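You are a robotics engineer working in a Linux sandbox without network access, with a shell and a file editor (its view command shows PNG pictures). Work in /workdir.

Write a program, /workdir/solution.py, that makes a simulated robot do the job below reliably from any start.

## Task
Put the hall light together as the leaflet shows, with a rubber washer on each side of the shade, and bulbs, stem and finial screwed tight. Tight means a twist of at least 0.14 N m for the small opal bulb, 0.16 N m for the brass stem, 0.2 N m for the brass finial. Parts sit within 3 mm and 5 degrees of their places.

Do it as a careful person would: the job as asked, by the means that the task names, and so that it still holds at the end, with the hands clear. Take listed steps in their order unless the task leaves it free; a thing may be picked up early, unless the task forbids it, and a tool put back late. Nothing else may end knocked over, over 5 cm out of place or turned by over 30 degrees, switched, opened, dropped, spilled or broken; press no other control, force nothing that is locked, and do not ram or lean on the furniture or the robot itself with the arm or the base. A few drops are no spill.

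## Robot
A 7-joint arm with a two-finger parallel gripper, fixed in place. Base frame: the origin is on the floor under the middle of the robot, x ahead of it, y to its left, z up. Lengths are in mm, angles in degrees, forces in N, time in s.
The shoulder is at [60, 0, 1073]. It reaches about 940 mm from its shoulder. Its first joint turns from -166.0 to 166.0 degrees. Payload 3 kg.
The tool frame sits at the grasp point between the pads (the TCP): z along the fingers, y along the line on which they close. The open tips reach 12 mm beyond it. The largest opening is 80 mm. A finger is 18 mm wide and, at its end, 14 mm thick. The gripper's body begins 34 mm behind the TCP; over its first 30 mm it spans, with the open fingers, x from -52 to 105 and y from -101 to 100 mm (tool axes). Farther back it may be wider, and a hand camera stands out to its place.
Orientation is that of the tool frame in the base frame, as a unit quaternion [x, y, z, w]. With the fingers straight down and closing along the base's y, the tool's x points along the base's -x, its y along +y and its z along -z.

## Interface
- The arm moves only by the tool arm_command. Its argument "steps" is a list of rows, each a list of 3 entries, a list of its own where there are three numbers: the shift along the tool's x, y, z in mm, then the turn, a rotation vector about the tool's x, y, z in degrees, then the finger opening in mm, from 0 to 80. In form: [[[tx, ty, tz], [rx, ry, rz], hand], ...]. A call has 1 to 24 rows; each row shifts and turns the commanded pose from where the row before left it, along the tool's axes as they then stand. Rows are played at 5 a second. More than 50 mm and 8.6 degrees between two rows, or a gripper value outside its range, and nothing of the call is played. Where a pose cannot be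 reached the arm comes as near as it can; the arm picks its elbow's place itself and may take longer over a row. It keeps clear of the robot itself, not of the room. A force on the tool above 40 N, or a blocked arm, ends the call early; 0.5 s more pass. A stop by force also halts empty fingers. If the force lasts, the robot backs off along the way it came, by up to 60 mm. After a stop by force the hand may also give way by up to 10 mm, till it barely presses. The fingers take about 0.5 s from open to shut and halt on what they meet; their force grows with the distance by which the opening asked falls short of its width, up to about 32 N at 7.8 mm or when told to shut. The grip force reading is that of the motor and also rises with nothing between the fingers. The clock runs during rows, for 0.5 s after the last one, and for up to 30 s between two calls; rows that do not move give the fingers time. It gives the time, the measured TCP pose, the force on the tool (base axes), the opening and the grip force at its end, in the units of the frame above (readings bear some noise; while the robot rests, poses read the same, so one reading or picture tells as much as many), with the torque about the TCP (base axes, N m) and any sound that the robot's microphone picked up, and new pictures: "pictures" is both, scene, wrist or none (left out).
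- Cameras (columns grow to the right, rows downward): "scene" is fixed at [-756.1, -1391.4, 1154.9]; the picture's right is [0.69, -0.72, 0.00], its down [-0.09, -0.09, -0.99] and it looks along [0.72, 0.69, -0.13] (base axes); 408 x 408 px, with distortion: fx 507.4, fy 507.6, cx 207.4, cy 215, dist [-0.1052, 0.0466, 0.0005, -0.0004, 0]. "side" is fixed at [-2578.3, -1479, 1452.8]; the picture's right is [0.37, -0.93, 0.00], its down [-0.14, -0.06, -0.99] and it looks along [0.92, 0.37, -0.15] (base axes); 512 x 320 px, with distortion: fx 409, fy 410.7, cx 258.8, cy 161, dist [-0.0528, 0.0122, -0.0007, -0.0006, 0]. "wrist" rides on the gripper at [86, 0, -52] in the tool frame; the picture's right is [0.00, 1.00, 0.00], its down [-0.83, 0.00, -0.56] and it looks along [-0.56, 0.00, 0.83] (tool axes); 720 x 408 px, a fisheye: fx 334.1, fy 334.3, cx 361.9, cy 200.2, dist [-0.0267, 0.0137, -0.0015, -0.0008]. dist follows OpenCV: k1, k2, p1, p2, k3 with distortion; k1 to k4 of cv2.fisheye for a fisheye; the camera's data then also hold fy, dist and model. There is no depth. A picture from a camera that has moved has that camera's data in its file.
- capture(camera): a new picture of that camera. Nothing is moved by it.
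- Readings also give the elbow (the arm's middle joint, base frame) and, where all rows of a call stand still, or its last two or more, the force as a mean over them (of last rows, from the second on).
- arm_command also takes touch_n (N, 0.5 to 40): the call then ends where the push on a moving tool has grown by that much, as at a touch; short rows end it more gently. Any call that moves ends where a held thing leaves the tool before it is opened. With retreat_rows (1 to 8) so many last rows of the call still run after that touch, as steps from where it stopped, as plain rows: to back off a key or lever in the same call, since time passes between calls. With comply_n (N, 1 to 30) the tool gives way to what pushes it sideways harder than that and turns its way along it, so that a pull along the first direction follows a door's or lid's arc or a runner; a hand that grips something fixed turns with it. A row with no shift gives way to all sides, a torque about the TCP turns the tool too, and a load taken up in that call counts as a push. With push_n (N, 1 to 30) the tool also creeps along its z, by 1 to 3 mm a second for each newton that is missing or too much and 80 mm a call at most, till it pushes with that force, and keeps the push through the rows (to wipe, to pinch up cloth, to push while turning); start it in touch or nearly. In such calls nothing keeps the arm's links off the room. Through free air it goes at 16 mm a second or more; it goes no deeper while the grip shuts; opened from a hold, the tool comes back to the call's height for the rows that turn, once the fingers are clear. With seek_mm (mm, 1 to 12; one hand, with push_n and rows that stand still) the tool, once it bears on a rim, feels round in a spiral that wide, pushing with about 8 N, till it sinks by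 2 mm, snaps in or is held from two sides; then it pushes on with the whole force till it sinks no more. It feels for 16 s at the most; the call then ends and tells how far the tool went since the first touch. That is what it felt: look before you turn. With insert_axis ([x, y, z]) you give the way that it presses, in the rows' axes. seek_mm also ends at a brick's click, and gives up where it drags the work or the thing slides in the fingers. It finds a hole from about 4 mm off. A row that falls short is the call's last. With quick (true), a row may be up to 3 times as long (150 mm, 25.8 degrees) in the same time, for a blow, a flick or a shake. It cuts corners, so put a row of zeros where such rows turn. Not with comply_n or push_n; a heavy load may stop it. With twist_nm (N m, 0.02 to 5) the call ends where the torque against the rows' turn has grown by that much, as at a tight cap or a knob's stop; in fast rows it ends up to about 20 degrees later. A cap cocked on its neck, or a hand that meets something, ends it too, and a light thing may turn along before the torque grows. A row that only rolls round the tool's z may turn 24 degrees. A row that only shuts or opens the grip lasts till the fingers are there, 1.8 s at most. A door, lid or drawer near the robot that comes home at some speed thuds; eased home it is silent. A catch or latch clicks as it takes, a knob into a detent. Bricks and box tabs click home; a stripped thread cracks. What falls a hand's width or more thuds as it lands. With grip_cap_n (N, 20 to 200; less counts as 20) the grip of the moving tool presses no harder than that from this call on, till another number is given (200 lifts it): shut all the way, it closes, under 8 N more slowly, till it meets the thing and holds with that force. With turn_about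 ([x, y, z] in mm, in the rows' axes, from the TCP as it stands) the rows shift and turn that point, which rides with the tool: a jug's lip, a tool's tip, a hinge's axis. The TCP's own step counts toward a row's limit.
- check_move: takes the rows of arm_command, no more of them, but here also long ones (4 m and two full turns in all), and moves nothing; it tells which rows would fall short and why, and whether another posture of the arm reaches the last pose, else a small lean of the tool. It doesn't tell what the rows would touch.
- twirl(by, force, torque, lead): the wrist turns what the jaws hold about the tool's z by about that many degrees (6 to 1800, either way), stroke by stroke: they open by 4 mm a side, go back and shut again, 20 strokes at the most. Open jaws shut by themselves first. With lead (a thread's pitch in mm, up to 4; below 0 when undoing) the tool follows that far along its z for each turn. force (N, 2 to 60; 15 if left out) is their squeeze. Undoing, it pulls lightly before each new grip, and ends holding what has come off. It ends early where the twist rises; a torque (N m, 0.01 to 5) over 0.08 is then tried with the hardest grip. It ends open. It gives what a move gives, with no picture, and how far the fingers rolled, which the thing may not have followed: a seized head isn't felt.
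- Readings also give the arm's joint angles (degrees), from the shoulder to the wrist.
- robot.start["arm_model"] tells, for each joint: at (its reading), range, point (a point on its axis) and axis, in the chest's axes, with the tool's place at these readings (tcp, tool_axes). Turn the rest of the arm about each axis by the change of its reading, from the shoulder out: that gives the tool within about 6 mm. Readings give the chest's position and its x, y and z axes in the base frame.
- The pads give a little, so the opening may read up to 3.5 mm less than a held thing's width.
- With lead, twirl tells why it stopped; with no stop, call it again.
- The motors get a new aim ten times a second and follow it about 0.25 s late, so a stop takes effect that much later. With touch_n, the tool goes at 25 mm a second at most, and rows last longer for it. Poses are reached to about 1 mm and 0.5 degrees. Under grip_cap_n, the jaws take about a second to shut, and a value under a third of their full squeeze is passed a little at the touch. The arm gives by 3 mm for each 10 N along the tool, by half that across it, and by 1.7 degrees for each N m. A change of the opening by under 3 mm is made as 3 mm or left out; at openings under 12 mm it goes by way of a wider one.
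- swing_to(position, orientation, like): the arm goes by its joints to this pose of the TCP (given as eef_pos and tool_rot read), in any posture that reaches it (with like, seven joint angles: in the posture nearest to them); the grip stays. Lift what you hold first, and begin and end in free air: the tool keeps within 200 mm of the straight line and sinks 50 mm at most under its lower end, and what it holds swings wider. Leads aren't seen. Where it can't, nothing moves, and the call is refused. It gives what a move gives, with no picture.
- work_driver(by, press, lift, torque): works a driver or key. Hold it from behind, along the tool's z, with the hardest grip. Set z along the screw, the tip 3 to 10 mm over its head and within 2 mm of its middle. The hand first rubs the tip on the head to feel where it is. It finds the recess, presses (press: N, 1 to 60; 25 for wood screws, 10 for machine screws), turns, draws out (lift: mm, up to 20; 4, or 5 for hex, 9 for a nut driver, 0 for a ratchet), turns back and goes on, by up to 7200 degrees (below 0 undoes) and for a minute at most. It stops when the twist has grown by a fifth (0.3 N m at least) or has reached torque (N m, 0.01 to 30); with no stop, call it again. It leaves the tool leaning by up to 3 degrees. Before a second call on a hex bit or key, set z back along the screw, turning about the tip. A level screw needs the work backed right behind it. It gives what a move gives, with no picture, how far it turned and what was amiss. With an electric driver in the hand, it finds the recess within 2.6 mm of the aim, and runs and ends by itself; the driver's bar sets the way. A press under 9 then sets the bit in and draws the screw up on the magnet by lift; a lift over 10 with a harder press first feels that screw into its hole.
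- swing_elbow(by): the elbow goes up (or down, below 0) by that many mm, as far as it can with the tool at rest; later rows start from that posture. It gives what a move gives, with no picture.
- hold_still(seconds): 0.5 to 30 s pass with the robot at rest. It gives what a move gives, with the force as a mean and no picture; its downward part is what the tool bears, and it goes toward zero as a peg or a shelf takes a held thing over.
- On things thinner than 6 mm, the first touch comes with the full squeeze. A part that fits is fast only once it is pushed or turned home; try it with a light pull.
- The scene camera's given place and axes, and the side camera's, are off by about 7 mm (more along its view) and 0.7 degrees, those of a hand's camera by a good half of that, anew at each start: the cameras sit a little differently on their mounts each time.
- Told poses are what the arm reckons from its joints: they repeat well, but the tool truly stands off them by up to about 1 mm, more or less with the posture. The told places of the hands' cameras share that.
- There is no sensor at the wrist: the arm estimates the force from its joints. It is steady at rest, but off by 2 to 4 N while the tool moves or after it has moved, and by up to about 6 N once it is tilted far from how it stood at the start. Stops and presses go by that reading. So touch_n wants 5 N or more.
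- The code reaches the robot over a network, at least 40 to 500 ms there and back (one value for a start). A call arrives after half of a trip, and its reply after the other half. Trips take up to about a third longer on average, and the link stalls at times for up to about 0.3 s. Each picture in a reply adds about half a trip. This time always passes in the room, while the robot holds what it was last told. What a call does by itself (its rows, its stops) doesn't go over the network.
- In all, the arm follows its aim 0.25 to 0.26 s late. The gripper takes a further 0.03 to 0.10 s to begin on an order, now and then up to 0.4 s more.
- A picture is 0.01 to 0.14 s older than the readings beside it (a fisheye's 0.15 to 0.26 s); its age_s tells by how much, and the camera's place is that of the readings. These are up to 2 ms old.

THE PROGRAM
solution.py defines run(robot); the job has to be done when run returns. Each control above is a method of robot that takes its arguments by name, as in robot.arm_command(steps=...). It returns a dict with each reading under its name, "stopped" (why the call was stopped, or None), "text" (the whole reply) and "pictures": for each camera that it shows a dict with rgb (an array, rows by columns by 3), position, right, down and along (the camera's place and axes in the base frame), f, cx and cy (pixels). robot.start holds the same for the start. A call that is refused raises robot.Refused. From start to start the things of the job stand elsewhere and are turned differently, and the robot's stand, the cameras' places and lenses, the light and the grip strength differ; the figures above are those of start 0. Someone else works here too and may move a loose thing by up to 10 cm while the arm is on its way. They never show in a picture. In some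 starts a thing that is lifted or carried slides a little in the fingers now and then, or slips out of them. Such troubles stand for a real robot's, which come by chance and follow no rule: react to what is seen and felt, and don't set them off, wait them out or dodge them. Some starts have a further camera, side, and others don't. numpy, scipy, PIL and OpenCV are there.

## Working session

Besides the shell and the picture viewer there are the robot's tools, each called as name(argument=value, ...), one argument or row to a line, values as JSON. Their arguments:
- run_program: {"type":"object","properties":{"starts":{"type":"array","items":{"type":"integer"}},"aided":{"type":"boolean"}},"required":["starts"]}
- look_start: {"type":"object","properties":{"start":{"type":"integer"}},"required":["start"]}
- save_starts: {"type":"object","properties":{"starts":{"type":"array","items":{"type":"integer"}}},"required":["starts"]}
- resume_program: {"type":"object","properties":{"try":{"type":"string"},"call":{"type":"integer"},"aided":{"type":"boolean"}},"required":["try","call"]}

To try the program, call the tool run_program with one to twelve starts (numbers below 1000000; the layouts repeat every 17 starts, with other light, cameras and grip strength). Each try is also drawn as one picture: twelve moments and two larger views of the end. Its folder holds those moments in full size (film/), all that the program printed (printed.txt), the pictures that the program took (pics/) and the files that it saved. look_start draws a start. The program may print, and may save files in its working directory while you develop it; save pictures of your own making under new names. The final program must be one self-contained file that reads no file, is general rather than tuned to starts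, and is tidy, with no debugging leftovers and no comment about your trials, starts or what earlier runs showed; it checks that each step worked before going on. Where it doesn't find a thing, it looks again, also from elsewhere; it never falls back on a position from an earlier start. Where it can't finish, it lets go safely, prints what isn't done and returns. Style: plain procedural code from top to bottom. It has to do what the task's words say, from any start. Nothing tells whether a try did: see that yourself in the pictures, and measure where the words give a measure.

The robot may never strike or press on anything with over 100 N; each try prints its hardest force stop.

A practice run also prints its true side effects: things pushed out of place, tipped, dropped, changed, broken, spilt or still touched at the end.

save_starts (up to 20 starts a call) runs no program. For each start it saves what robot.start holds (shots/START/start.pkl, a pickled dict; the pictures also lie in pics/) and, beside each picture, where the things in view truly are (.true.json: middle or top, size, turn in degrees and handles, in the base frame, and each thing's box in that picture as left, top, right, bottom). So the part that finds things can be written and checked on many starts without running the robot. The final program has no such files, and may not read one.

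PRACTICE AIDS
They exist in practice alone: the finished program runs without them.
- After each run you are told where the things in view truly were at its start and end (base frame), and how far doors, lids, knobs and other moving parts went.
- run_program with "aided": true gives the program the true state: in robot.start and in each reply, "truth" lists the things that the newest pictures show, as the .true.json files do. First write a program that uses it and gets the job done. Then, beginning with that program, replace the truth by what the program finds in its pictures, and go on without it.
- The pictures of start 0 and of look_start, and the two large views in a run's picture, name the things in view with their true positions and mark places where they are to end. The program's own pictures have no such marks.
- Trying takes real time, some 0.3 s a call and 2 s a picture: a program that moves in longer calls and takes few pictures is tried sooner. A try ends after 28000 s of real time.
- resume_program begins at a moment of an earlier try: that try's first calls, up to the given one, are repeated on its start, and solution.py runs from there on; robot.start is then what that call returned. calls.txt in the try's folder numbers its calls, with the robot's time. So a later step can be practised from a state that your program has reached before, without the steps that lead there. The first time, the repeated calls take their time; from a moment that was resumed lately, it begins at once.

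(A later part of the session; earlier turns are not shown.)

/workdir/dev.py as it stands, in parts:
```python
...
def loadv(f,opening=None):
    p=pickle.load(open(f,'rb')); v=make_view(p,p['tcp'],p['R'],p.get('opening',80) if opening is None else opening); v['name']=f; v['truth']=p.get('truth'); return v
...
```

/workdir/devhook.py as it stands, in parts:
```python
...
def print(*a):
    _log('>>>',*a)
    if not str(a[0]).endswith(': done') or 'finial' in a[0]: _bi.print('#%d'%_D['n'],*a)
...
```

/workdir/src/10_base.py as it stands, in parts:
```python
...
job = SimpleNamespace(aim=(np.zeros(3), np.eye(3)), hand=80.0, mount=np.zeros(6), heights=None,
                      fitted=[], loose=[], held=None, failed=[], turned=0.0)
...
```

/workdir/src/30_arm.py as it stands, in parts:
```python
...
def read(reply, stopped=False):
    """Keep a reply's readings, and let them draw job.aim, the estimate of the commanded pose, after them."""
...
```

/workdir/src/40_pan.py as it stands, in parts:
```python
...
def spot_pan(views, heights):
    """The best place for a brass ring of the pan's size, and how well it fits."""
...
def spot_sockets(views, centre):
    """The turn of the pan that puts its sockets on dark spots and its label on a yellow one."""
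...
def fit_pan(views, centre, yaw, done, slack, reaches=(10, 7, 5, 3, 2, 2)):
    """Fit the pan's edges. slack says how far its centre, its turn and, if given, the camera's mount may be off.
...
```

```bash
cd /workdir && cat src/50_parts.py src/60_plan.py
```

```text
# ---------------------------------------------------------------- finding the loose parts

def silhouette(view, kind, pose):
    mask = np.zeros(view["clear"].shape, np.uint8)
    rings = np.round(project(view, surface(kind, pose, 12)) * 4).astype(np.int32)
    for one, two in zip(rings, rings[1:]):
        cv2.fillConvexPoly(mask, cv2.convexHull(np.vstack([one, two])), 1, shift=2)
    return mask


def explain(views, things):
    """Take the pixels of known things out of the search for others."""
    for view in views:
        for kind, pose in things:
            view["free"] = view["free"] * (1 - cv2.dilate(silhouette(view, kind, pose), np.ones((5, 5))))


def evidence(kind, pose, views):
    """How much more of the part's colour there is inside its silhouettes than just around them."""
    sums = np.zeros((2, 3))
    for view in views:
        mask = silhouette(view, kind, pose)
        inside = cv2.erode(mask, np.ones((3, 3))) > 0
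        around = cv2.dilate(mask, np.ones((11, 11))) > cv2.dilate(mask, np.ones((3, 3)))
        for row, region in zip(sums, (inside, around)):
            free = view["free"][region]
            row += [np.sum(free * view[PARTS[kind]["colour"]][region]), free.sum(), view["clear"][region].sum()]
    inside, around = sums[:, 0] / (sums[:, 1] + 20)
    return (inside - 0.6 * around) * ramp(sums[0, 1] / (sums[0, 2] + 1), 0.15, 0.5)


def on_board(points):
    return (points - job.board) @ job.board_axes


def floor_under(points):
    """The height of the board, or of the bench beside it."""
    a, b, _ = np.moveaxis(on_board(points), -1, 0)
    beside = (a < BOARD_SPAN[0][0]) | (a > BOARD_SPAN[0][1]) | (abs(b) > BOARD_SPAN[1][1])
    return job.board[2] - BOARD_THICKNESS * beside


def rating(kind, fit, views):
    """How well a fitted pose is borne out by the pictures, and by having something to rest on."""
    points = surface(kind, fit[0], 6)
    gap = np.min(points[..., 2] - floor_under(points))
    excess = max(-gap - 2, gap - (10 if kind in ("washer", "disc") else 4), 0)
    return fit[1] * evidence(kind, fit[0], views) * (0.5 + 0.5 * np.exp(-(excess / 5) ** 2))


def seeds(kind, views, count, near=None, step=2.5):
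    """Rough poses at which the views show something of this part's colour and shape."""
    if near is None:
        flat = level_grid(np.arange(-330, 260, step), np.arange(-560, 600, step))
        allowed = flat[..., 0] > BOARD_SPAN[0][0] - (0 if kind == "shade" else 70)
    else:
        flat = level_grid(*[np.arange(-200, 200, step)] * 2)
        allowed = np.linalg.norm(flat, axis=2) < 45
        flat = flat + on_board(near) * [1, 1, 0]
    grid = job.board + flat @ job.board_axes.T
    poses, scores, maps = [], [], {}
    for slope in PARTS[kind]["rests"]:
        for azimuth in (0,) if slope == 90 else range(0, 360, 9 if kind == "stem" else 30):
            pose = resting(kind, np.zeros(3), heading(azimuth, slope))
            points = surface(kind, pose, 2).reshape(-1, 3)
            half = int(np.abs(points[:, :2]).max() / step) + 7
            mask = np.zeros((2 * half + 1, 2 * half + 1), np.uint8)
            mask[tuple(np.round(points[:, :2] / step + half).astype(int).T)] = 1
            band = cv2.dilate(mask, np.ones((9, 9))) - cv2.dilate(mask, np.ones((3, 3)))
            for floor in (-12, -2, 8):
                height = round((floor + middle_of(kind, pose)[2]) / 2) * 2
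                if height not in maps:
                    maps[height] = top_views(views, grid + height * UP, (PARTS[kind]["colour"],))[0]
                score = matching(maps[height], mask / mask.sum() - band / band.sum()) * allowed
                peaks = (score >= cv2.dilate(score, np.ones((15, 15)))) & (score > max(0.12, 0.4 * score.max()))
                axis = job.board_axes @ heading(azimuth, slope)
                poses += [(spot + floor * UP, axis) for spot in grid[peaks]]
                scores += list(score[peaks])
    chosen, size = [], 0.6 * PARTS[kind]["profile"][-1][1] + 20
    for spot, axis in (poses[i] for i in np.argsort(scores)[::-1]):
        others = [other for place, other in chosen if np.linalg.norm(place - spot) < size]
        if len(chosen) < count and len(others) < 5 and all(angle_between(axis, other) > 55 for other in others):
            chosen.append((spot, axis))
    return [resting(kind, *seed) for seed in chosen]


def find_parts(kind, views, wanted, guess=None):
    """Up to so many loose parts of one kind, the surest first; with a guessed pose, only around that."""
    lies = len(PARTS[kind]["rests"]) > 1
    reaches = (20, 14, 9, 6, 4, 2) if kind == "shade" else (8, 6, 4, 3, 2)
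    if guess is None:
        starts = seeds(kind, views, wanted * (12 if lies else 4))
    else:
        starts, reaches = [guess] + seeds(kind, views, 5, middle_of(kind, guess)), (12,) + reaches
    fits = [fit_part(kind, start, views, lean=12 if lies else 3, reaches=reaches) for start in starts]
    found = []
    for _ in range(wanted):
        scores = [rating(kind, fit, views) for fit in fits]
        if max(scores, default=0) > 0.25:
            found.append(fits.pop(np.argmax(scores))[0])
            explain(views, [(kind, found[-1])])
    return found


# ---------------------------------------------------------------- planning

MAP_CORNER, MAP_STEP = np.array([-420.0, -720.0]), 2.0
MARGINS, MARGIN_COSTS = (2, 5, 9, 16), np.array([100, 3, 1.2, 0.5])


def map_obstacles(also=()):
    """Heights of all that stands on the bench, grown sideways by each of the margins."""
    flat = level_grid(np.arange(MAP_CORNER[0], 580, MAP_STEP), np.arange(MAP_CORNER[1], 720, MAP_STEP))
    grid = job.board + flat @ job.board_axes.T
    height = floor_under(grid) - job.board[2]
    leaflet = np.minimum(1.7 * (flat[..., 0] - BOARD_SPAN[0][1]), 270)
    height = np.where((leaflet > 0) & (abs(flat[..., 1]) < 310), leaflet, height)
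    for x, y, radius, top in BOARD_POSTS:
        height = np.where(np.hypot(flat[..., 0] - x, flat[..., 1] - y) < radius, top, height)
    for x, y, radius, top in PAN_POSTS:
        height = np.where(np.linalg.norm((grid - on_pan([x, y, 0]))[..., :2], axis=2) < radius, top, height)
    for kind, pose in job.loose + fitted_parts() + list(also):
        points = on_board(surface(kind, pose, 1.3).reshape(-1, 3))
        cells = np.clip(np.round((points[:, :2] - MAP_CORNER) / MAP_STEP), 0, np.array(height.shape) - 1)
        np.maximum.at(height, tuple(cells.astype(int).T), points[:, 2])
    radius = np.linalg.norm(level_grid(*[np.arange(-8, 9) * MAP_STEP] * 2), axis=2)
    job.heights = np.dstack([cv2.dilate(height.astype(np.float32), np.uint8(radius <= margin)) for margin in MARGINS])


def box_points(box, step):
    spans = [np.linspace(low, high, int((high - low) / step) + 2) for low, high in box]
    points = np.stack(np.meshgrid(*spans), -1).reshape(-1, 3)
    return points[(points[..., None] == np.array(box)).any((1, 2))]


def hand_points(opening):
    finger = np.vstack([box_points(box, 5) for box in FINGER_BOXES]) + [0, opening / 2, 0]
    body = [box_points(box, 14 if box[2][1] > -100 else 30) for box in HAND_BOXES]
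    return np.vstack([finger, finger * [1, -1, 1], *body])


def headroom(poses, points):
    """For each tool pose and each margin, the least height of these tool points over the obstacles."""
    rooms = []
    for first in range(0, len(poses), 300):
        tcp, rot = (np.array(column) for column in zip(*poses[first:first + 300]))
        local = np.float32(points) @ np.float32(job.board_axes.T @ rot).transpose(0, 2, 1)
        local += on_board(tcp)[:, None]
        cells = np.clip((local[..., :2] - MAP_CORNER) / MAP_STEP + 0.5, 0, np.array(job.heights.shape[:2]) - 1)
        rooms.append(np.min(local[..., 2:] - job.heights[tuple(np.moveaxis(cells.astype(int), 2, 0))], axis=1))
    return np.vstack(rooms)


def awkwardness(poses, opening):
    """What speaks against coming down from above to these poses: the arm's strain and the lack of room."""
    cost = np.maximum(strain(poses), strain([(tcp + 60 * UP, rot) for tcp, rot in poses]))
    easy = np.flatnonzero(cost < 12)
    if len(easy):
        cost[easy] += (headroom([poses[i] for i in easy], hand_points(opening)) < 0.6) @ MARGIN_COSTS
    cost[cost >= 12] += 20
    return cost


def pinched(points, opening):
    """Whether any of each row of tool points lies inside the hand or the fingers."""
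    x, y, z = np.moveaxis(points, -1, 0)
    boxes = HAND_BOXES + [(a, np.add(b, opening / 2 + 2.5), c) for a, b, c in FINGER_BOXES]
    return np.any([(a[0] < x) & (x < a[1]) & (b[0] < abs(y)) & (abs(y) < b[1]) & (c[0] < z) & (z < c[1])
                   for a, b, c in boxes], axis=(0, 2))


def grasps(kind, pose, grip):
    """Tool poses that take the part in this grip, with what each costs by itself."""
    axis, centre = pose[1], pose[0] + grip["height"] * pose[1]
    banks = (0,) if axis[2] > 0.9 else (-20, -10, 0, 10, 20)
    yaw, pitch, bank = (a.ravel() for a in np.meshgrid(np.arange(0, 360, 10.0), np.arange(-45, 51, 5.0), banks))
    rot = tool_axes(np.zeros(3), yaw) @ turn(np.outer(pitch, [0, 1, 0])) @ turn(np.outer(bank, [1, 0, 0]))
    skew = 90 - angle_between(rot[..., 1], axis)
    rot = turn(unit(np.cross(axis, rot[..., 1])) * np.clip(skew, -5, 5)[:, None]) @ rot
    skew = np.maximum(np.abs(skew) - 5, 0)
    cost = 0.05 * skew + 0.05 * np.abs(bank) + (pitch / 45) ** 2
    keep = skew <= (grip["skew"] if axis[2] < 0.9 else 0)
    rot, cost = rot[keep], cost[keep]
    solid = np.float32(surface(kind, pose, 10 if kind == "shade" else 4).reshape(-1, 3) - centre) @ np.float32(rot)
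    poses, costs = [], []
    for rank, depth in enumerate(grip["depths"]):
        keep = ~pinched(solid + np.float32(depth * UP), grip["gape"] if grip["skew"] else grip["width"])
        poses += [(centre - depth * axes[:, 2], axes) for axes in rot[keep]]
        costs += list(0.4 * rank + cost[keep])
    return poses, np.array(costs)


def attitudes(local, slope, step=10):
    """Tool axes, all the way round the vertical, that give the held part's axis this slope."""
    axis = FINGERS_DOWN @ local[1]
    tip = turn_onto(axis, heading(azimuth_of(axis), slope))
    return turn(np.outer(np.arange(0, 360, step), UP)) @ tip @ FINGERS_DOWN


def tilt_of(rot):
    return angle_between(rot[:, 2], -UP)


def laying_slopes(kind):
    """The slopes at which a part may be let go, with their costs. A finial topples onto its foot."""
    return {90: 0, 70: 0.4, 55: 1, 45: 2.5, -21: 9} if kind == "finial" else {PARTS[kind]["rests"][0]: 0}


def plan_seating(step, local, gape):
    """The best tool axes with which to bring the held part to its place, and their cost."""
    foot = placed(step, max(step["mouth"] - 8, step["stand"]))[0]
    poses = [(foot - rot @ local[0], rot) for rot in attitudes(local, 90)]
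    cost = awkwardness(poses, gape) + (tilt_of(poses[0][1]) / 50) ** 3
    cost = cost + 0.1 * np.minimum(np.roll(cost, 1) + np.roll(cost, -1), 10)
    return poses[cost.argmin()][1], cost.min()


def plan_grasp(step, pose):
    """The tool pose and the grip for picking a part up, and whether it can go to its place like that."""
    kind, options = step["kind"], []
    for rank, grip in enumerate(GRIPS[kind]):
        hands, costs = grasps(kind, pose, grip)
        if hands and rank * 1.5 < min((option[0] for option in options), default=99) + 2:
            costs += awkwardness(hands, grip["gape"]) + rank * 1.5
            for tcp, rot in job.failed:
                costs += [2 * (np.linalg.norm(tcp - hand[0]) < 30 and np.trace(rot.T @ hand[1]) > 2.8) for hand in hands]
            options += [(cost, hand, grip) for cost, hand in zip(costs, hands) if cost < 20]
    if not options:
        raise RuntimeError(f"there is no way to grip the {kind} where it is")
    best, plan, seating = np.inf, None, {}
    for cost, hand, grip in sorted(options, key=lambda option: option[0]):
        if cost > best:
            break
        local = in_tool(hand, pose)
        key = (grip["height"], grip["fits"], *np.round(local[1] * 14))
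        if key not in seating:
            laying = min(extra + (tilt_of(attitudes(local, slope, 360)[0]) / 30) ** 2
                         for slope, extra in laying_slopes(kind).items())
            seating[key] = (plan_seating(step, local, grip["gape"])[1] if grip["fits"] else np.inf, laying + 6)
        if cost + min(seating[key]) < best:
            best, plan = cost + min(seating[key]), (hand, grip, seating[key][0] <= seating[key][1])
    return plan


def plan_laying(kind, local, gape):
    """A tool pose that lays the held part on a free spot, from where it is easy to take again."""
    spots = level_grid(np.arange(-160, 101, 26), np.arange(-360, 361, 30)).reshape(-1, 3)
    spots = job.board + spots @ job.board_axes.T
    solid = surface(kind, local, 10).reshape(-1, 3)
    hands, retakes, costs = [], [], []
    for slope, extra in laying_slopes(kind).items():
        for rot in attitudes(local, slope, 20):
            axis = rot @ local[1]
            offset = resting(kind, np.zeros(3), axis)[0] - rot @ local[0]
            poses = [(spot + offset, rot) for spot in spots]
            outline_of = (spots + offset)[:, None] + 1.2 * solid @ rot.T
            free = np.all(floor_under(outline_of) == job.board[2], axis=1) & (headroom(poses, solid)[:, -1] > -1)
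            for tcp in (spots + offset)[free]:
                middle = middle_of(kind, in_room((tcp, rot), local))
                lying = frame(heading(azimuth_of(-axis), -52), -axis * [1, 1, 0])
                hands.append((tcp + 4 * UP, rot))
                retakes.append((middle + 7 * UP, upright(middle, 45) if slope >= 45 else lying))
                costs.append(extra + np.linalg.norm(middle - job.tcp) / 600 + abs(on_board(middle)[0] + 60) / 200)
    if not hands:
        raise RuntimeError(f"there is no free spot for the {kind}")
    costs = costs + awkwardness(hands, gape) + np.minimum(awkwardness(retakes, GRIPS[kind][0]["gape"]), 12)
    tcp, rot = hands[costs.argmin()]
    return tcp - 4 * UP, rot


def plan_views(target, count):
    """Tool poses that show a spot from near by and from different sides."""
    poses = [watching(target, upright(target, roll) @ turn([0, pitch, 0]), height)
             for roll in range(-60, 171, 23) for pitch in (-15, 0, 20, 35) for height in (70, 100, 140, 190)]
    sights = np.array([tcp + rot @ CAMERA_AT - target for tcp, rot in poses])
    cost = strain(poses) + np.maximum(20 - headroom(poses, hand_points(80))[:, -1], 0)
    cost += np.linalg.norm(sights, axis=1) / 80 + [tilt_of(rot) / 60 for _, rot in poses]
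    cost += [Rotation.from_matrix(job.rot.T @ rot).magnitude() / 8 for _, rot in poses]
    chosen = []
    for _ in range(count):
        chosen.append(cost.argmin())
        cost += 4 * ramp(angle_between(sights, sights[chosen[-1]]), 50, 10)
    return [poses[i] for i in chosen]


def plan_route(goal):
    """The lowest way to the goal that goes up, over everything in between, and down again."""
    points = np.vstack([hand_points(job.opening), hand_points(max(job.opening, job.hand))])
    if job.held:
        points = np.vstack([points, surface(job.held.kind, job.held.local, 8).reshape(-1, 3)])
    best, route = np.inf, None
    for lift in range(30, 351, 20):
        ends = [(np.append(tcp[:2], max(tcp[2], job.board[2] + lift)), rot) for tcp, rot in (job.aim, goal)]
        level = tool_axes(np.zeros(3), np.mean([lean_and_yaw(*end)[1] for end in ends]))
        for extra, way in enumerate((ends, [ends[0], ((ends[0][0] + ends[1][0]) / 2, level), ends[1]])):
            path = path_through(way, 10, 4)
            short = np.maximum(14 - headroom(path, points)[:-1, -1], 0).max(initial=0)
            cost = short + 0.5 * extra + lift / 100 + 0.3 * strain(path).max()
            if cost < best:
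                best, route = cost, way
        if best < lift / 100 + 0.2:
            break
    return route + [goal]
```

```bash
cd /workdir && cat src/70_work.py; cat devhook.py dev.py ed.py
```

```text
# ---------------------------------------------------------------- taking a part

FURTHER_STATIONS = ((-150, 330, 60), (-120, 0, -30), (-200, -330, -30), (60, 250, 150), (30, -150, 150))


def survey(needed):
    """Find all the parts that are still loose, looking from further places if the needed kind is missing."""
    map_obstacles()
    views = overview()
    for last in (False, True):
        job.loose = []
        for view in views:
            view["free"] = view["clear"]
        explain(views, [("pan", (job.pan, UP))] + fitted_parts())
        for kind in GRIPS:
            wanted = sum(step["kind"] == kind for step in STEPS[len(job.fitted):])
            job.loose += [(kind, pose) for pose in find_parts(kind, views, wanted)] if wanted else []
        if last or any(kind == needed for kind, _ in job.loose):
            break
        views += overview(FURTHER_STATIONS)


def close_views(target):
    job.hand = 80.0
    return [look_from(pose) for pose in plan_views(target, 2)]


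def levelled(kind, pose):
    """A part that looks nearly upright stands upright."""
    if angle_between(pose[1], UP) < 1.7 * PARTS[kind]["wobble"]:
        return middle_of(kind, pose) - PARTS[kind]["middle"] * UP, UP
    return pose


def locate(kind):
    """Take a loose part of this kind off the list and look at it from near by: its pose and the pictures."""
    for again in (False, True):
        if again:
            survey(kind)
        places = [middle_of(*thing) for thing in job.loose]
        failures = [sum(np.linalg.norm(tcp - place) < 60 for tcp, _ in job.failed) for place in places]
        for thing in [job.loose[i] for i in np.argsort(failures, kind="stable") if job.loose[i][0] == kind]:
            map_obstacles()
            views = close_views(middle_of(*thing))
            job.loose = [other for other in job.loose if other is not thing]
            explain(views, fitted_parts() + job.loose)
            found = find_parts(kind, views, 1, thing[1])
            if found:
                return levelled(kind, found[0]), views
    raise RuntimeError(f"the {kind} is nowhere to be seen")


def lower(gap, force):
    """Move by the gap, first sideways, then gently down. Returns True at a touch."""
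    tcp, rot = job.aim
    return not move((tcp + gap * [1, 1, 0], rot), (tcp + gap, rot), mm=3, touch_n=force)


def hand_now():
    return job.tcp, job.rot


def pick(step):
    """Take the step's part. Returns whether it can go to its place in that grip."""
    kind = step["kind"]
    pose, views = locate(kind)
    map_obstacles()
    job.failed.append((middle_of(kind, pose), np.zeros((3, 3))))
    hand, grip, fits = plan_grasp(step, pose)
    job.failed[-1] = hand
    map_obstacles([(kind, pose)])
    job.hand = grip["gape"]
    view = look_from((hand[0] + 45 * UP, hand[1]))
    closer, _ = fit_part(kind, pose, views + [view], lean=5, reaches=(5, 3, 2.5, 2))
    if evidence(kind, closer, [view]) < 0.25 or fit_part(kind, closer, [view], np.eye(3), 1, (3, 2))[1] < 0.25:
        raise RuntimeError(f"the {kind} is no longer where it was")
    closer = levelled(kind, closer)
    goal = hand[0] + closer[0] - pose[0] + grip["height"] * (closer[1] - pose[1])
    lower(goal - job.tcp, 8)
    if job.tcp[2] > goal[2] + 3:
        raise RuntimeError(f"the hand met something on its way down to the {kind}")
    fingers(0)
    if job.opening < grip["width"] - 5 or (grip["fits"] and job.opening > grip["width"] + 2):
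        raise RuntimeError(f"the fingers did not close on the {kind} as they should")
    job.failed.pop()
    foot, axis = in_tool(hand_now(), closer)
    centre = (foot + grip["height"] * axis) * [1, 0, 1]
    axis = axis if grip["skew"] else unit(axis * [1, 0, 1])
    job.held = SimpleNamespace(kind=kind, grip=grip, local=(centre - grip["height"] * axis, axis), bias=0.0)
    map_obstacles()
    return fits


def holding():
    return job.held is not None and job.opening > job.held.grip["width"] - 8


def sight_held(view):
    """How far along its axis the picture shows the held part from where it is thought to be, and its axis.

    One picture doesn't tell distance, so the part is taken to slide along its axis, and to tip only if its foot shows.
    """
    kind, height, (foot, axis) = job.held.kind, job.held.grip["height"], in_room(hand_now(), job.held.local)
    shows = sample(view["clear"], project(view, foot[None]))[0] > 0.9 and not hidden(view, foot[None], kind)[0]
    slack = frame(axis, job.rot[:, 1]) * [0.1, 0.15, 3]
    near, far = (fit_part(kind, (foot, axis), [view], slack, 3 if shows else 0.3, reaches, 0.4, height)
                 for reaches in ((5, 3, 2, 2), (24, 16, 10, 6, 4, 2, 2)))
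    seen, quality = far if far[1] > near[1] + 0.05 else near
    if quality < 0.35:
        return job.held.bias, job.held.local[1]
    return (seen[0] + height * seen[1] - foot) @ axis - height, seen[1] @ job.rot


def follow_held(view):
    """Allow for how far the held part has slid or tipped in the fingers."""
    held = job.held
    if not holding():
        raise RuntimeError(f"the {held.kind} has slipped out of the fingers")
    (foot, axis), (slide, seen) = held.local, sight_held(view)
    if abs(slide - held.bias) > 1.5:
        foot = foot + (slide - held.bias) * axis
    if angle_between(axis, seen) > PARTS[held.kind]["wobble"]:
        foot, axis = foot + held.grip["height"] * (axis - seen), seen
    held.local = foot, axis


def let_go():
    gape = max(job.held.grip["gape"], job.opening + 8) if job.held else job.opening + 8
    job.held = None
    fingers(gape)
    shift(45 * UP, mm=15)


def lay_down():
    """Put the held part on a free spot of the board."""
    kind = job.held.kind
    map_obstacles()
    tcp, rot = plan_laying(kind, job.held.local, job.held.grip["gape"])
    travel((tcp + 20 * UP, rot))
    lower(tcp - 4 * UP - job.tcp, 6)
    pose = in_room(hand_now(), job.held.local)
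    if pose[1][2] > 0.6:
        pose = np.append(pose[0][:2], job.board[2]), UP
    let_go()
    job.loose.insert(0, (kind, pose))


def fetch(step):
    """Get the step's part into the hand, laying it down for a better grip where that is needed."""
    for _ in range(3):
        if pick(step):
            return
        lay_down()
    raise RuntimeError(f"no grip on the {step['kind']} is good for fitting it")


# ---------------------------------------------------------------- fitting a part

# Offsets to try, along and across the pads, until a part sinks into place: a honeycomb from its middle outward.
OFFSETS = [(0, 0, 0)] + sorted([(1.7 * (i + j / 2), 1.5 * j, 0) for i in range(-4, 5) for j in range(-2, 3)],
                               key=lambda offset: np.hypot(offset[0], 1.5 * offset[1]))[:25]


def seat(step):
    """Bring the held part over its place, lower it until it stands there, and let it go."""
    held, mouth, stand = job.held, step["mouth"], step["stand"]
    hole = SHADE_HOLE if held.kind == "shade" else 0

    def gap_to(height):
        foot, axis = in_room(hand_now(), held.local)
        return placed(step, height + hole)[0] - foot - hole * axis

    def back_off():
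        shift((max(gap_to(mouth)[2], 0) + 6) * UP, mm=5, rest=2)
        return look()

    rot, _ = plan_seating(step, held.local, held.grip["gape"])
    for height in step["looks"]:
        view = look_from((placed(step, height)[0] - rot @ held.local[0], rot))
        follow_held(view)
    if not track_pan([view], len(job.fitted), 1.5):
        raise RuntimeError("the pan is no longer where it was")
    pads = frame(UP, np.cross(rot[:, 1], UP))
    if held.kind == "finial":
        # It sinks by little only, so first feel, beside its hole, how deep it sits in the fingers.
        if lower(gap_to(mouth - 6) + 6 * pads[:, 1], 6):
            held.local = held.local[0] + gap_to(mouth)[2] * held.local[1], held.local[1]
        held.bias, _ = sight_held(back_off())
    for offset in OFFSETS @ pads.T:
        axis = job.rot @ held.local[1]
        if angle_between(axis, UP) > 2:
            move((job.aim[0], turn_onto(axis, UP) @ job.aim[1]), degrees=2, touch_n=8)
        touched = lower(gap_to(mouth + 3) + offset, 6) or lower(gap_to(stand - 6) + offset, 6)
        if touched and holding() and -gap_to(stand)[2] < min((mouth - stand - 1) / 2, 9):
            job.turned = 0.0
            return let_go()
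        follow_held(back_off())
    raise RuntimeError(f"the {step['name']} does not go into its place")


def seen_at(step, views, height):
    """The height of the step's part if the pictures show it over its seat, else None."""
    kind, expected = step["kind"], placed(step, height)
    pose, quality = fit_part(kind, expected, views, np.diag([2, 2, 6]), 3, (14, 9, 6, 4, 2, 2), 0.4)
    aside = np.linalg.norm((middle_of(kind, pose) - middle_of(kind, expected))[:2])
    if aside < 8 and quality * evidence(kind, pose, views) > PARTS[kind]["likeness"]:
        return pose[0][2] - job.pan[2]
    return None


def inspect(step):
    """Look at the step's place from two sides. Returns the height of its part there, or None."""
    for again in (False, True):
        if again:
            find_pan_again()
        map_obstacles([(step["kind"], placed(step, step["mouth"]))])
        views = close_views(middle_of(step["kind"], placed(step, step["seat"][2])))
        height = seen_at(step, views, step["seat"][2])
        if height is not None:
            for view in views:
                view["things"].append((step["kind"], placed(step, height)))
        if track_pan(views, len(job.fitted) + (height is not None), 10):
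            return height
    raise RuntimeError("the pan can't be made out")


def twirl(by, torque, lead):
    """Turn what is between the fingers. Returns whether the torque was reached."""
    read(job.robot.twirl(by=by, force=15, torque=torque, lead=lead), stopped=True)
    job.hand = round(job.opening)
    job.turned += np.sign(by) * abs(job.reply["fingers rolled"])
    return "torque asked" in job.reply["text"]


def reach_over(step, height):
    """Hover over a standing part, ready to turn it. Returns the TCP's place for that and a picture."""
    kind, tcp = step["kind"], placed(step, height + step["thread"][2])[0]
    rolls = np.arange(0, 151, 15)
    hands = [(tcp, upright(tcp, roll)) for roll in rolls]
    map_obstacles()
    rot = hands[np.argmin(awkwardness(hands, GRIPS[kind][0]["gape"]) + abs(rolls - 90) / 60)][1]
    map_obstacles([(kind, placed(step, height))])
    job.hand = GRIPS[kind][0]["gape"] + 6
    return tcp, look_from((tcp + 50 * UP, rot))


def screw(step):
    """Take the standing part from above and turn it until it is tight."""
    pitch, torque, _ = step["thread"]
    needed = (step["stand"] - step["seat"][2]) / pitch * 360
    height = np.interp(job.turned, [0, needed], [step["stand"], step["seat"][2]])
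    tcp, view = reach_over(step, height)
    if seen_at(step, [view], height) is None:
        if inspect(step) is None:
            raise RuntimeError(f"the {step['name']} did not stay in its place")
        tcp, _ = reach_over(step, height)
    lower(tcp - job.tcp, 8)
    if job.tcp[2] > tcp[2] + 3:
        raise RuntimeError(f"the hand met something on its way down to the {step['name']}")
    for _ in range(6):
        tight = twirl(np.clip(1.35 * needed - job.turned, 360, 1080), torque + 0.14, pitch)
        if tight or job.turned > 1.5 * needed:
            break
    if tight and job.turned < 0.65 * needed:
        twirl(-job.turned - 120, torque + 0.5, -pitch)
        job.turned = 0.0
        raise RuntimeError(f"the {step['name']} ran tight too early")
    # The fingers may slip round a tight part before the full torque is reached.
    if not (tight or twirl(360, 1.2 * torque, pitch)):
        raise RuntimeError(f"the {step['name']} turns without getting tight")
    shift(60 * UP, mm=15)
    raise_elbow()


def recover():
    """After a mishap, empty the hand and get it clear."""
    if holding():
        lay_down()
    else:
        let_go()
    raise_elbow()


def fit_step(step):
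    """Do one step of the leaflet, with several tries."""
    for attempt in range(ATTEMPTS):
        try:
            if attempt:
                recover()
            if not attempt or inspect(step) is None:
                if attempt:
                    survey(step["kind"])
                fetch(step)
                seat(step)
            if step["thread"]:
                screw(step)
            if inspect(step) is None and not step["thread"]:
                raise RuntimeError(f"the {step['name']} does not sit in its place")
            return
        except (RuntimeError, job.robot.Refused) as trouble:
            print(f"{step['name']}: {trouble}")
    raise RuntimeError(f"the {step['name']} could not be fitted")


def run(robot):
    job.robot = robot
    read(robot.start)
    try:
        find_pan()
        survey(STEPS[0]["kind"])
        for step in STEPS:
            fit_step(step)
            job.fitted.append(step)
            print(f"{step['name']}: done")
    except (RuntimeError, robot.Refused) as trouble:
        print(f"Stopped: {trouble}. Not done: {', '.join(step['name'] for step in STEPS[len(job.fitted):])}.")
        try:
            recover()
        except (RuntimeError, robot.Refused):
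            lower(-300 * UP, 6)
            let_go()
    shift(60 * UP)


# ---- development hooks
import pickle as _pk, types as _ty, time as _tm, traceback as _tb, builtins as _bi
np.set_printoptions(suppress=True,precision=1,linewidth=200)
_D=dict(n=0,pic=0,last={},truth=[],t0=_tm.time())
_SKIP=('time_s','eef_pos','tool_rot','wrist_force','ft_torque','opening','grasp_force','joint angles','elbow','chest position','chest axes','pictures','mean force',"joints allow a turn about the tool's z of")
def _log(*a):
    with open('log.txt','a') as f: _bi.print(*a,file=f)
def print(*a):
    _log('>>>',*a)
    if not str(a[0]).endswith(': done') or 'finial' in a[0]: _bi.print('#%d'%_D['n'],*a)
def _state():
    return {k:v for k,v in vars(job).items() if k not in ('robot','heights','reply')}
def _wrap(robot):
    print=_log
    def mk(name):
        def f(**kw):
            _D['n']+=1
            try: r=getattr(robot,name)(**kw)
            except robot.Refused as e:
                print('#%d REFUSED'%_D['n'],name,e); raise
            o={k:(len(v) if k=='steps' else v) for k,v in kw.items() if k not in('position','orientation','like')}
            extra=[l[:110] for l in r['text'].split('\n') if l.split(':')[0] not in _SKIP]
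            if 'eef_pos' in r and name!='capture':
                _D['r']=r
                R=Rotation.from_quat(r['tool_rot']).as_matrix()
                print('#%d %.0fs'%(_D['n'],r['time_s']),name[:5],*o.values(),'h',kw['steps'][-1][2] if 'steps' in kw else '',r['eef_pos'],'tilt %.0f'%angle_between(R[:,2],-UP),'F',r['wrist_force'],'op',r['opening'],'J',[round(j) for j in r['joint angles']],extra or '')
            elif name!='capture': print('#%d'%_D['n'],name,extra)
            if r.get('pictures') and 'wrist' in r['pictures']:
                p=dict(r['pictures']['wrist']); q=_D['r']; p.update(tcp=np.array(q['eef_pos']),R=Rotation.from_quat(q['tool_rot']).as_matrix(),opening=q['opening'],truth=r.get('truth'),mount=job.mount.copy(),state=_state())
                _pk.dump(p,open('p%03d.pkl'%_D['n'],'wb'))
                ch=[]; _D['truth']=r.get('truth') or []
                for t in _D['truth']:
                    if 'yaw' not in t or t['name'].split()[-1] not in PARTS: continue
                    k=(t['name'],tuple(t['centre']),t['tilt'])
                    if k not in _D['last']: ch.append('%s %s y%d t%d'%(t['name'].split()[-1],[int(c) for c in t['centre']],t['yaw'],t['tilt']))
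                    _D['last'][k]=1
                print('#%d picture'%_D['n'],'; '.join(ch))
            return r
        return f
    _D['r']=robot.start
    return _ty.SimpleNamespace(start=robot.start,Refused=robot.Refused,**{n:mk(n) for n in ('arm_command','capture','check_move','twirl','swing_to','swing_elbow','hold_still')})
def _vs(kind,pose):
    c=pose[0]+pose[1]*PARTS[kind]['profile'][-1][1]/2
    ts=[t for t in _D['truth'] if t['name'].endswith(kind) and 'tilt' in t]
    s='%s %s t%.0f'%(kind,c,angle_between(pose[1],UP))
    if ts:
        t=min(ts,key=lambda t:np.linalg.norm(t['centre']-c)); s+=' ERR %s t%.0f'%(c-t['centre'],angle_between(pose[1],UP)-t['tilt'])
    return s
def _spy(name,show):
    g=globals(); f=g[name]
    def w(*a,**k):
        r=f(*a,**k)
        try: _log('   ',name,show(r,*a,**k))
        except Exception as e: _log('   ',name,'LOGFAIL',repr(e))
        return r
    g[name]=w
_spy('fit_pan',lambda r,*a,**k:'%s yaw %.1f q %.2f'%(r[0],r[1],r[3]))
_spy('find_parts',lambda r,kind,views,n,guess=None:'; '.join(_vs(kind,p) for p in r))
_spy('plan_grasp',lambda r,step,pose:'%s tilt %.0f grip %s fits %s'%(r[0][0],tilt_of(r[0][1]),(r[1]['height'],r[1]['gape']),r[2]))
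_spy('sight_held',lambda r,view:'slide %.1f ax %s q %.2f'%(r[0],r[1]*57.3,_D['fit'][1]))
_spy('follow_held',lambda r,view:'local mid %s ax %s '%(middle_of(job.held.kind,job.held.local),job.held.local[1]*57.3)+_vs(job.held.kind,in_room(hand_now(),job.held.local)))
_spy('pick',lambda r,step:'local mid %s ax %s '%(middle_of(job.held.kind,job.held.local),job.held.local[1]*57.3)+_vs(job.held.kind,in_room(hand_now(),job.held.local)))
_spy('lower',lambda r,gap,force:'%s %s'%(r,'foot %s'%(in_room(hand_now(),job.held.local)[0]-job.pan) if job.held else ''))
_fp=fit_part
def fit_part(*a,**k):
    r=_fp(*a,**k); _D['fit']=r; return r
_spy('seen_at',lambda r,step,views,h:'%s q %.2f ev %.2f %s'%(r and round(r,1),_D['fit'][1],evidence(step['kind'],_D['fit'][0],views),_vs(step['kind'],_D['fit'][0])))
_fs=fit_step
def fit_step(step):
    _log('=== step',step['name'],'at call',_D['n'],'real %.0f'%(_tm.time()-_D['t0']))
    _pk.dump(_state(),open('state%d.pkl'%len(job.fitted),'wb'))
    _fs(step)
ATTEMPTS=4
_run=run
def run(robot):
    try: _run(_wrap(robot))
    except Exception:
        _log(_tb.format_exc()); raise
    _log('END real %.0f'%(_tm.time()-_D['t0']))
import glob,pickle,sys,time
exec(''.join(open(f).read() for f in sorted(glob.glob('/workdir/src/[1-8]*.py'))))
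np.set_printoptions(suppress=True,precision=2,linewidth=170)
def loadv(f,opening=None):
    p=pickle.load(open(f,'rb')); v=make_view(p,p['tcp'],p['R'],p.get('opening',80) if opening is None else opening); v['name']=f; v['truth']=p.get('truth'); return v
def draw(v,items,scale=2,crop=None):
    im=cv2.resize(v['rgb'].clip(0,255).astype(np.uint8),None,fx=scale,fy=scale,interpolation=cv2.INTER_CUBIC)
    m=cv2.resize(v['clear'],None,fx=scale,fy=scale).astype(np.uint8); im[cv2.morphologyEx(m,cv2.MORPH_GRADIENT,np.ones((2,2)))>0]=(0,255,255)
    allp=[]
    for it in items:
        P=outline(it[0],it[1],v)[0] if isinstance(it[0],str) else it
        uv=(project(v,P)+.5)*scale-.5; allp.append(uv)
        for u in uv: cv2.circle(im,(int(round(u[0])),int(round(u[1]))),1,(255,0,0),-1)
    if crop:
        c=np.vstack(allp); c=((c.min(0)+c.max(0))/2).astype(int); im=cv2.getRectSubPix(im,crop,(float(c[0]),float(c[1])))
    return im
def save(ims,cols,out='/workdir/v/a.png'):
    h=max(i.shape[0] for i in ims); w=max(i.shape[1] for i in ims); M=np.zeros(((len(ims)+cols-1)//cols*h,cols*w,3),np.uint8)
    for k,i in enumerate(ims): M[k//cols*h:k//cols*h+i.shape[0],k%cols*w:k%cols*w+i.shape[1]]=i
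    cv2.imwrite(out,M[:,:,::-1])
from types import SimpleNamespace as NS
def layout(s,n=5):
    d=glob.glob('/workdir/runs/0[12][90]_start%d'%s)[-1]; d=[x for x in glob.glob('/workdir/runs/*_start%d'%s) if x.split('/')[-1][:3] in('019','020')][0]
    c=pickle.load(open(d+'/cal.pkl','rb')); job.mount=c['mount']; job.pan=job.board=c['pan']; job.pan_yaw=c['yaw']; job.board_axes=turn(c['yaw']*UP)
    job.robot=NS(start=pickle.load(open('/workdir/shots/%d/start.pkl'%s,'rb')))
    return [loadv(f) for f in sorted(glob.glob(d+'/p*.pkl'))[-n:]]
def loads(f):
    """load a picture together with the job's state at that time"""
    p=pickle.load(open(f,'rb')); vars(job).update(p['state']); job.tcp,job.rot,job.opening=p['tcp'],p['R'],p['opening']
    return loadv(f)
def tru(v,kind): return [(t['centre'],t['tilt']) for t in v['truth'] if t['name'].endswith(kind)]
def sub(f,a,b):
    f='/workdir/src/'+f
    s=open(f).read(); assert s.count(a)==1,(f,a,s.count(a)); open(f,'w').write(s.replace(a,b))
def between(f,a,b,new):
    f='/workdir/src/'+f
    s=open(f).read(); i=s.index(a); j=s.index(b,i) if b else len(s); open(f,'w').write(s[:i]+new+s[j:])
```

```bash
cd /workdir && cat runs/026_start112/log.txt | cut -c1-220; ls runs/026_start112; ls runs | tr '\n' ' '; nproc
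```

```text
#1 2s arm_c 7 h 80.0 [452.0, 257.0, 982.5] tilt 0 F [1.2, 0.6, 1.5] op 80.0 J [30, -6, 3, 140, 1, 46, -1] 
#2 picture washer [510, 510, 762] y-90 t0; shade [570, 40, 811] y-109 t0; washer [510, 580, 762] y-90 t0; disc [610, 595, 765] y-90 t0; bulb [382, 457, 773] y50 t77; bulb [412, 646, 772] y-89 t77; stem [371, 355, 763] y-
#3 6s arm_c 12 h 80.0 [579.5, 205.9, 982.5] tilt 0 F [1.4, -0.4, 0.8] op 80.0 J [24, 8, -2, 123, 0, 50, -82] 
#4 picture 
    fit_pan [548.8 323.4 741. ] yaw -0.5 q 0.57
#5 10s arm_c 8 h 80.0 [524.3, 360.5, 901.1] tilt 35 F [1.5, -0.9, 1.2] op 80.0 J [45, 25, 1, 112, -41, 60, -51] 
#6 picture 
#7 14s arm_c 14 h 80.0 [595.7, 343.7, 891.4] tilt 0 F [0.7, -0.1, -0.9] op 80.0 J [13, 30, 21, 107, -15, 46, -161] 
#8 picture 
#9 18s arm_c 11 h 80.0 [576.7, 303.3, 866.2] tilt 0 F [2.1, -0.6, 0.0] op 80.0 J [21, 26, 10, 116, -7, 39, -109] 
#10 picture 
#11 22s arm_c 13 h 80.0 [533.5, 293.5, 865.9] tilt 0 F [1.3, 0.5, 0.4] op 80.0 J [34, 20, -2, 126, 1, 34, -33] 
#12 picture 
#13 26s arm_c 14 h 80.0 [517.2, 335.8, 866.1] tilt 0 F [-0.3, -0.8, 0.7] op 80.0 J [52, 22, -16, 124, 10, 36, 51] 
#14 picture 
#15 29s arm_c 7 h 80.0 [579.2, 320.1, 900.4] tilt 30 F [0.4, 1.5, -1.3] op 80.0 J [34, 37, -8, 88, 21, 82, 24] 
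#16 picture 
    fit_pan [543.6 322.9 748.7] yaw -0.0 q 0.36
>>> Stopped: the pan's sockets can't be made out. Not done: left bulb, right bulb, stem, lower washer, shade, upper washer, trim disc, finial.
#17 31s arm_c 2 h 80.0 [579.1, 320.1, 900.4] tilt 30 F [0.4, 1.6, -1.1] op 80.0 J [34, 37, -8, 88, 21, 82, 24] 
#18 33s arm_c 3 h 80.0 [578.9, 319.9, 946.2] tilt 30 F [1.1, -0.6, 0.2] op 80.0 J [33, 34, -8, 87, 20, 86, 26] 
#19 34s arm_c 2 h 80.0 [579.4, 320.0, 1006.2] tilt 30 F [1.0, -0.1, 0.1] op 80.0 J [33, 31, -8, 83, 19, 93, 28] 
END real 33
calls.txt
film
film.png
log.txt
p002.pkl
p004.pkl
p006.pkl
p008.pkl
p010.pkl
p012.pkl
p014.pkl
p016.pkl
pics
printed.txt
solution.py
002_start4 003_start4 004_start4 006_start4 007_start4 008_start11 009_start4 010_start4 011_start4 012_start4 013_start4 014_start4 015_start4 016_start4 017_start4 018_start4 019_start0 019_start1 019_start2 019_start3 019_start4 019_start5 019_start6 019_start7 019_start8 020_start10 020_start11 020_start12 020_start13 020_start14 020_start15 020_start16 020_start9 021_start4 022_start4 023_start0 023_start13 023_start2 023_start3 023_start5 023_start7 024_start1 024_start10 024_start11 024_start12 024_start14 024_start15 024_start16 024_start21 024_start3 024_start6 024_start8 024_start9 025_start21 026_start102 026_start103 026_start104 026_start105 026_start106 026_start107 026_start108 026_start109 026_start110 026_start111 026_start112 026_start113 2
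```

```bash
cd /workdir && cat > t23.py <<'EOF'
from dev import *
import re
def calviews(d):
    L=open(d+'/log.txt').read().split('\n'); fs=[]; k=0; n1=None
    for l in L:
        m=re.match(r'#(\d+) picture',l)
        if m: fs.append(d+'/p%03d.pkl'%int(m.group(1)))
        if 'fit_pan' in l:
            k+=1
            if k==1: n1=len(fs); first=l
            else: return fs[n1-2:],first,l
if __name__=='__main__':
  for d in sys.argv[1:]:
    fs,first,last=calviews(d)
    job.mount=np.zeros(6); job.fitted=[]; job.held=None
    views=[loadv(f) for f in fs]
    t=[t['centre'] for v in views for t in v['truth'] if t['name'].endswith('pan')][0]
    t0=time.time()
    c2,s2=spot_pan(views[:2],752+np.arange(-40,41,8))
    c,s=spot_pan(views,752+np.arange(-40,41,4))
    print(d[5:],len(views),t,'2v',c2,'%.2f'%s2,'all',c,'%.2f'%s,first[12:],last[12:],'%.1fs'%(time.time()-t0))
EOF
python3 t23.py runs/026_* runs/024_*
```

```text
026_start102 8 [573.0, -191.0, 769.0] 2v [ 572. -194.  744.] 0.83 all [ 572. -194.  748.] 0.71 [ 572.4 -196.6  745. ] yaw 315.0 q 0.54 [ 571.8 -191.   751.6] yaw 315.1 q 0.98 2.3s
026_start103 8 [590.0, 220.0, 769.0] 2v [592. 218. 744.] 0.87 all [588. 218. 748.] 0.77 [592.8 219.3 745. ] yaw 360.0 q 0.76 [589.8 220.3 750.7] yaw 360.3 q 0.98 2.3s
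026_start104 8 [690.0, 270.0, 769.0] 2v [688. 270. 752.] 0.85 all [688. 270. 748.] 0.75 [694.8 272.6 745. ] yaw 0.1 q 0.58 [688.9 270.1 751.3] yaw 0.0 q 0.99 1.8s
026_start105 8 [590.0, 220.0, 769.0] 2v [588. 218. 752.] 0.86 all [588. 222. 748.] 0.80 [588.6 221.  753. ] yaw -0.2 q 0.83 [590.1 219.7 752. ] yaw 0.0 q 0.98 2.0s
026_start106 8 [540.0, 220.0, 769.0] 2v [540. 218. 744.] 0.80 all [540. 222. 744.] 0.65 [541.1 217.1 745. ] yaw -0.1 q 0.58 [540.8 222.  751.8] yaw 0.2 q 0.98 2.0s
026_start107 8 [540.0, 270.0, 769.0] 2v [544. 270. 744.] 0.85 all [540. 270. 744.] 0.77 [543.4 269.4 745. ] yaw 360.3 q 0.76 [540.9 269.5 751.4] yaw 360.1 q 0.98 2.1s
026_start108 9 [640.0, 220.0, 769.0] 2v [636. 222. 760.] 0.78 all [640. 222. 756.] 0.65 [635.4 219.7 761. ] yaw -0.3 q 0.51 [640.1 221.1 751.2] yaw -0.2 q 0.97 2.3s
026_start109 8 [403.0, 431.0, 769.0] 2v [404. 430. 744.] 0.84 all [404. 430. 744.] 0.77 [403.4 431.1 745. ] yaw 44.8 q 0.95 [402.8 431.9 751.9] yaw 45.0 q 0.97 1.9s
026_start110 8 [540.0, 370.0, 769.0] 2v [544. 370. 744.] 0.84 all [540. 370. 748.] 0.80 [543.  371.8 745. ] yaw -0.1 q 0.61 [539.7 370.  752.1] yaw 0.1 q 0.97 2.2s
026_start111 9 [640.0, 320.0, 769.0] 2v [640. 322. 744.] 0.85 all [640. 318. 748.] 0.77 [638.9 320.2 749. ] yaw 0.0 q 0.67 [640.6 319.5 752.1] yaw -0.0 q 0.98 2.1s
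026_start112 8 [540.0, 320.0, 769.0] 2v [544. 322. 744.] 0.80 all [540. 322. 744.] 0.59 [548.8 323.4 741. ] yaw -0.5 q 0.57 [543.6 322.9 748.7] yaw -0.0 q 0.36 2.0s
026_start113 9 [640.0, 320.0, 769.0] 2v [636. 318. 752.] 0.84 all [640. 318. 748.] 0.73 [636.8 319.1 753. ] yaw -0.3 q 0.55 [639.8 319.  751. ] yaw -0.1 q 0.98 2.2s
024_start1 8 [590.0, 220.0, 769.0] 2v [588. 218. 752.] 0.90 all [588. 218. 752.] 0.84 [589.7 219.9 753. ] yaw 360.0 q 0.96 [588.9 219.8 751.9] yaw 360.3 q 0.98 2.0s
024_start10 8 [540.0, 320.0, 769.0] 2v [536. 318. 752.] 0.85 all [540. 318. 752.] 0.79 [538.  319.5 753. ] yaw 360.0 q 0.76 [540.2 319.  751.5] yaw 360.2 q 0.98 2.1s
024_start11 9 [640.0, 320.0, 769.0] 2v [640. 318. 752.] 0.83 all [640. 322. 752.] 0.76 [640.9 320.6 753. ] yaw 359.9 q 0.96 [641.1 320.9 751.6] yaw 360.0 q 0.98 2.2s
024_start12 8 [540.0, 220.0, 769.0] 2v [540. 222. 744.] 0.83 all [540. 218. 748.] 0.80 [541.4 222.2 745. ] yaw -0.1 q 0.59 [541.6 220.  751.8] yaw -0.0 q 0.97 1.9s
024_start14 8 [537.0, -226.0, 769.0] 2v [ 536. -226.  744.] 0.85 all [ 536. -226.  740.] 0.75 [ 541.6 -225.3  741. ] yaw 311.6 q 0.49 [ 537.3 -226.9  751.5] yaw 314.7 q 0.98 1.9s
024_start15 8 [540.0, 320.0, 769.0] 2v [544. 318. 752.] 0.85 all [540. 318. 748.] 0.78 [546.8 320.1 745. ] yaw -0.3 q 0.54 [540.8 320.1 751.5] yaw -0.2 q 0.98 2.1s
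024_start16 8 [540.0, 270.0, 769.0] 2v [540. 274. 744.] 0.84 all [540. 270. 748.] 0.82 [540.1 274.7 745. ] yaw -3.1 q 0.56 [539.1 270.7 752.2] yaw 0.2 q 0.97 2.1s
024_start21 8 [540.0, 220.0, 769.0] 2v [536. 222. 744.] 0.83 all [536. 222. 744.] 0.74 [535.1 224.9 741. ] yaw 0.4 q 0.55 [539.3 221.6 752. ] yaw 0.2 q 0.96 2.0s
024_start3 8 [590.0, 220.0, 769.0] 2v [588. 218. 752.] 0.87 all [588. 222. 748.] 0.81 [588.8 220.8 753. ] yaw 359.9 q 0.89 [589.6 219.8 752. ] yaw 360.0 q 0.97 2.3s
024_start6 8 [640.0, 220.0, 769.0] 2v [636. 218. 744.] 0.81 all [640. 218. 744.] 0.64 [639.8 217.  745. ] yaw -0.5 q 0.66 [639.4 220.3 751.5] yaw -0.2 q 0.97 2.2s
024_start8 8 [540.0, 370.0, 769.0] 2v [544. 370. 752.] 0.82 all [540. 370. 748.] 0.78 [542.8 369.4 753. ] yaw 359.2 q 0.56 [540.3 370.9 751.4] yaw 359.8 q 0.98 2.5s
024_start9 9 [640.0, 320.0, 769.0] 2v [640. 318. 752.] 0.82 all [640. 318. 752.] 0.75 [641.2 317.2 753. ] yaw 0.8 q 0.65 [640.3 319.6 751.1] yaw 0.3 q 0.97 2.5s
```

```bash
cd /workdir && cat > t24.py <<'EOF'
from t23 import *
for d in sys.argv[1:]:
    fs,first,last=calviews(d)
    job.mount=np.zeros(6); job.fitted=[]; job.held=None
    views=[loadv(f) for f in fs]
    c,s=spot_pan(views[:2],733+np.arange(-40,41,8))
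    c,y,_,q=fit_pan(views[:2],c,spot_sockets(views[:2],c),0,(30,30,.05,20),(10,7,5))
    out=[]
    for R in ((10,7,5,3,2,2),(20,14,10,7,5,3,2,2),(28,20,14,10,7,5,3,2,2)):
        t0=time.time()
        r=fit_pan(views,c,y,0,(30,30,20,20,4,4,8,.5,.5,.5),R); out.append('%.2f (%.1fs)'%(r[3],time.time()-t0))
    print(d[5:],c,r[0],r[2],out,flush=True)
EOF
python3 t24.py runs/026_*
```

```text
026_start102 [ 569.68 -195.71  749.  ] [ 571.82 -190.97  751.61] [ 6.02 -0.02 -2.44 -0.33 -0.12 -0.15] ['0.98 (0.5s)', '0.98 (0.6s)', '0.98 (0.7s)']
026_start103 [592.02 217.57 748.98] [589.78 220.3  750.73] [ 0.41  1.84 -1.68 -0.11  0.46 -0.19] ['0.98 (0.5s)', '0.98 (0.7s)', '0.98 (0.8s)']
026_start104 [690.48 272.37 749.02] [688.9  270.08 751.28] [-0.55 -2.21 -6.78 -0.06  0.11  0.03] ['0.99 (0.5s)', '0.99 (0.6s)', '0.99 (0.8s)']
026_start105 [588.99 222.93 749.02] [590.06 219.7  752.02] [-1.94 -0.05 -2.35  0.18 -0.04 -0.05] ['0.98 (0.5s)', '0.98 (0.7s)', '0.98 (0.8s)']
026_start106 [544.99 220.76 741.  ] [540.82 222.05 751.75] [ 3.97  5.32 -2.79 -0.09  0.12 -0.12] ['0.98 (0.5s)', '0.98 (0.6s)', '0.98 (0.7s)']
026_start107 [542.57 267.46 748.98] [540.86 269.54 751.38] [ 1.19  3.59 -2.87  0.1   0.25  0.32] ['0.98 (0.5s)', '0.98 (0.7s)', '0.98 (0.8s)']
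026_start108 [635.6  222.39 757.  ] [640.1  221.14 751.19] [-5.34 -1.36  6.38  0.38 -0.04 -0.02] ['0.97 (0.6s)', '0.97 (0.7s)', '0.97 (0.8s)']
026_start109 [403.54 433.36 741.02] [402.79 431.89 751.94] [ 0.15  2.03 -2.46 -0.51  0.04 -0.19] ['0.97 (0.5s)', '0.97 (0.7s)', '0.97 (0.8s)']
026_start110 [541.92 369.67 749.  ] [539.69 369.95 752.13] [ 2.16  0.47 -4.14 -0.15  0.05  0.14] ['0.97 (0.5s)', '0.97 (0.7s)', '0.97 (0.8s)']
026_start111 [638.93 320.2  748.99] [640.55 319.51 752.09] [-0.08  2.   -5.91 -0.02 -0.39 -0.16] ['0.98 (0.5s)', '0.98 (0.8s)', '0.98 (0.9s)']
026_start112 [548.79 323.43 741.01] [540.22 319.26 752.62] [  1.43  -2.67 -14.26  -0.2   -0.08  -0.6 ] ['0.36 (0.5s)', '0.98 (0.7s)', '0.98 (0.7s)']
026_start113 [637.65 321.27 749.01] [639.76 319.04 750.96] [-3.9  -0.27 -3.06 -0.05  0.03 -0.  ] ['0.98 (0.5s)', '0.98 (0.7s)', '0.98 (0.9s)']
```

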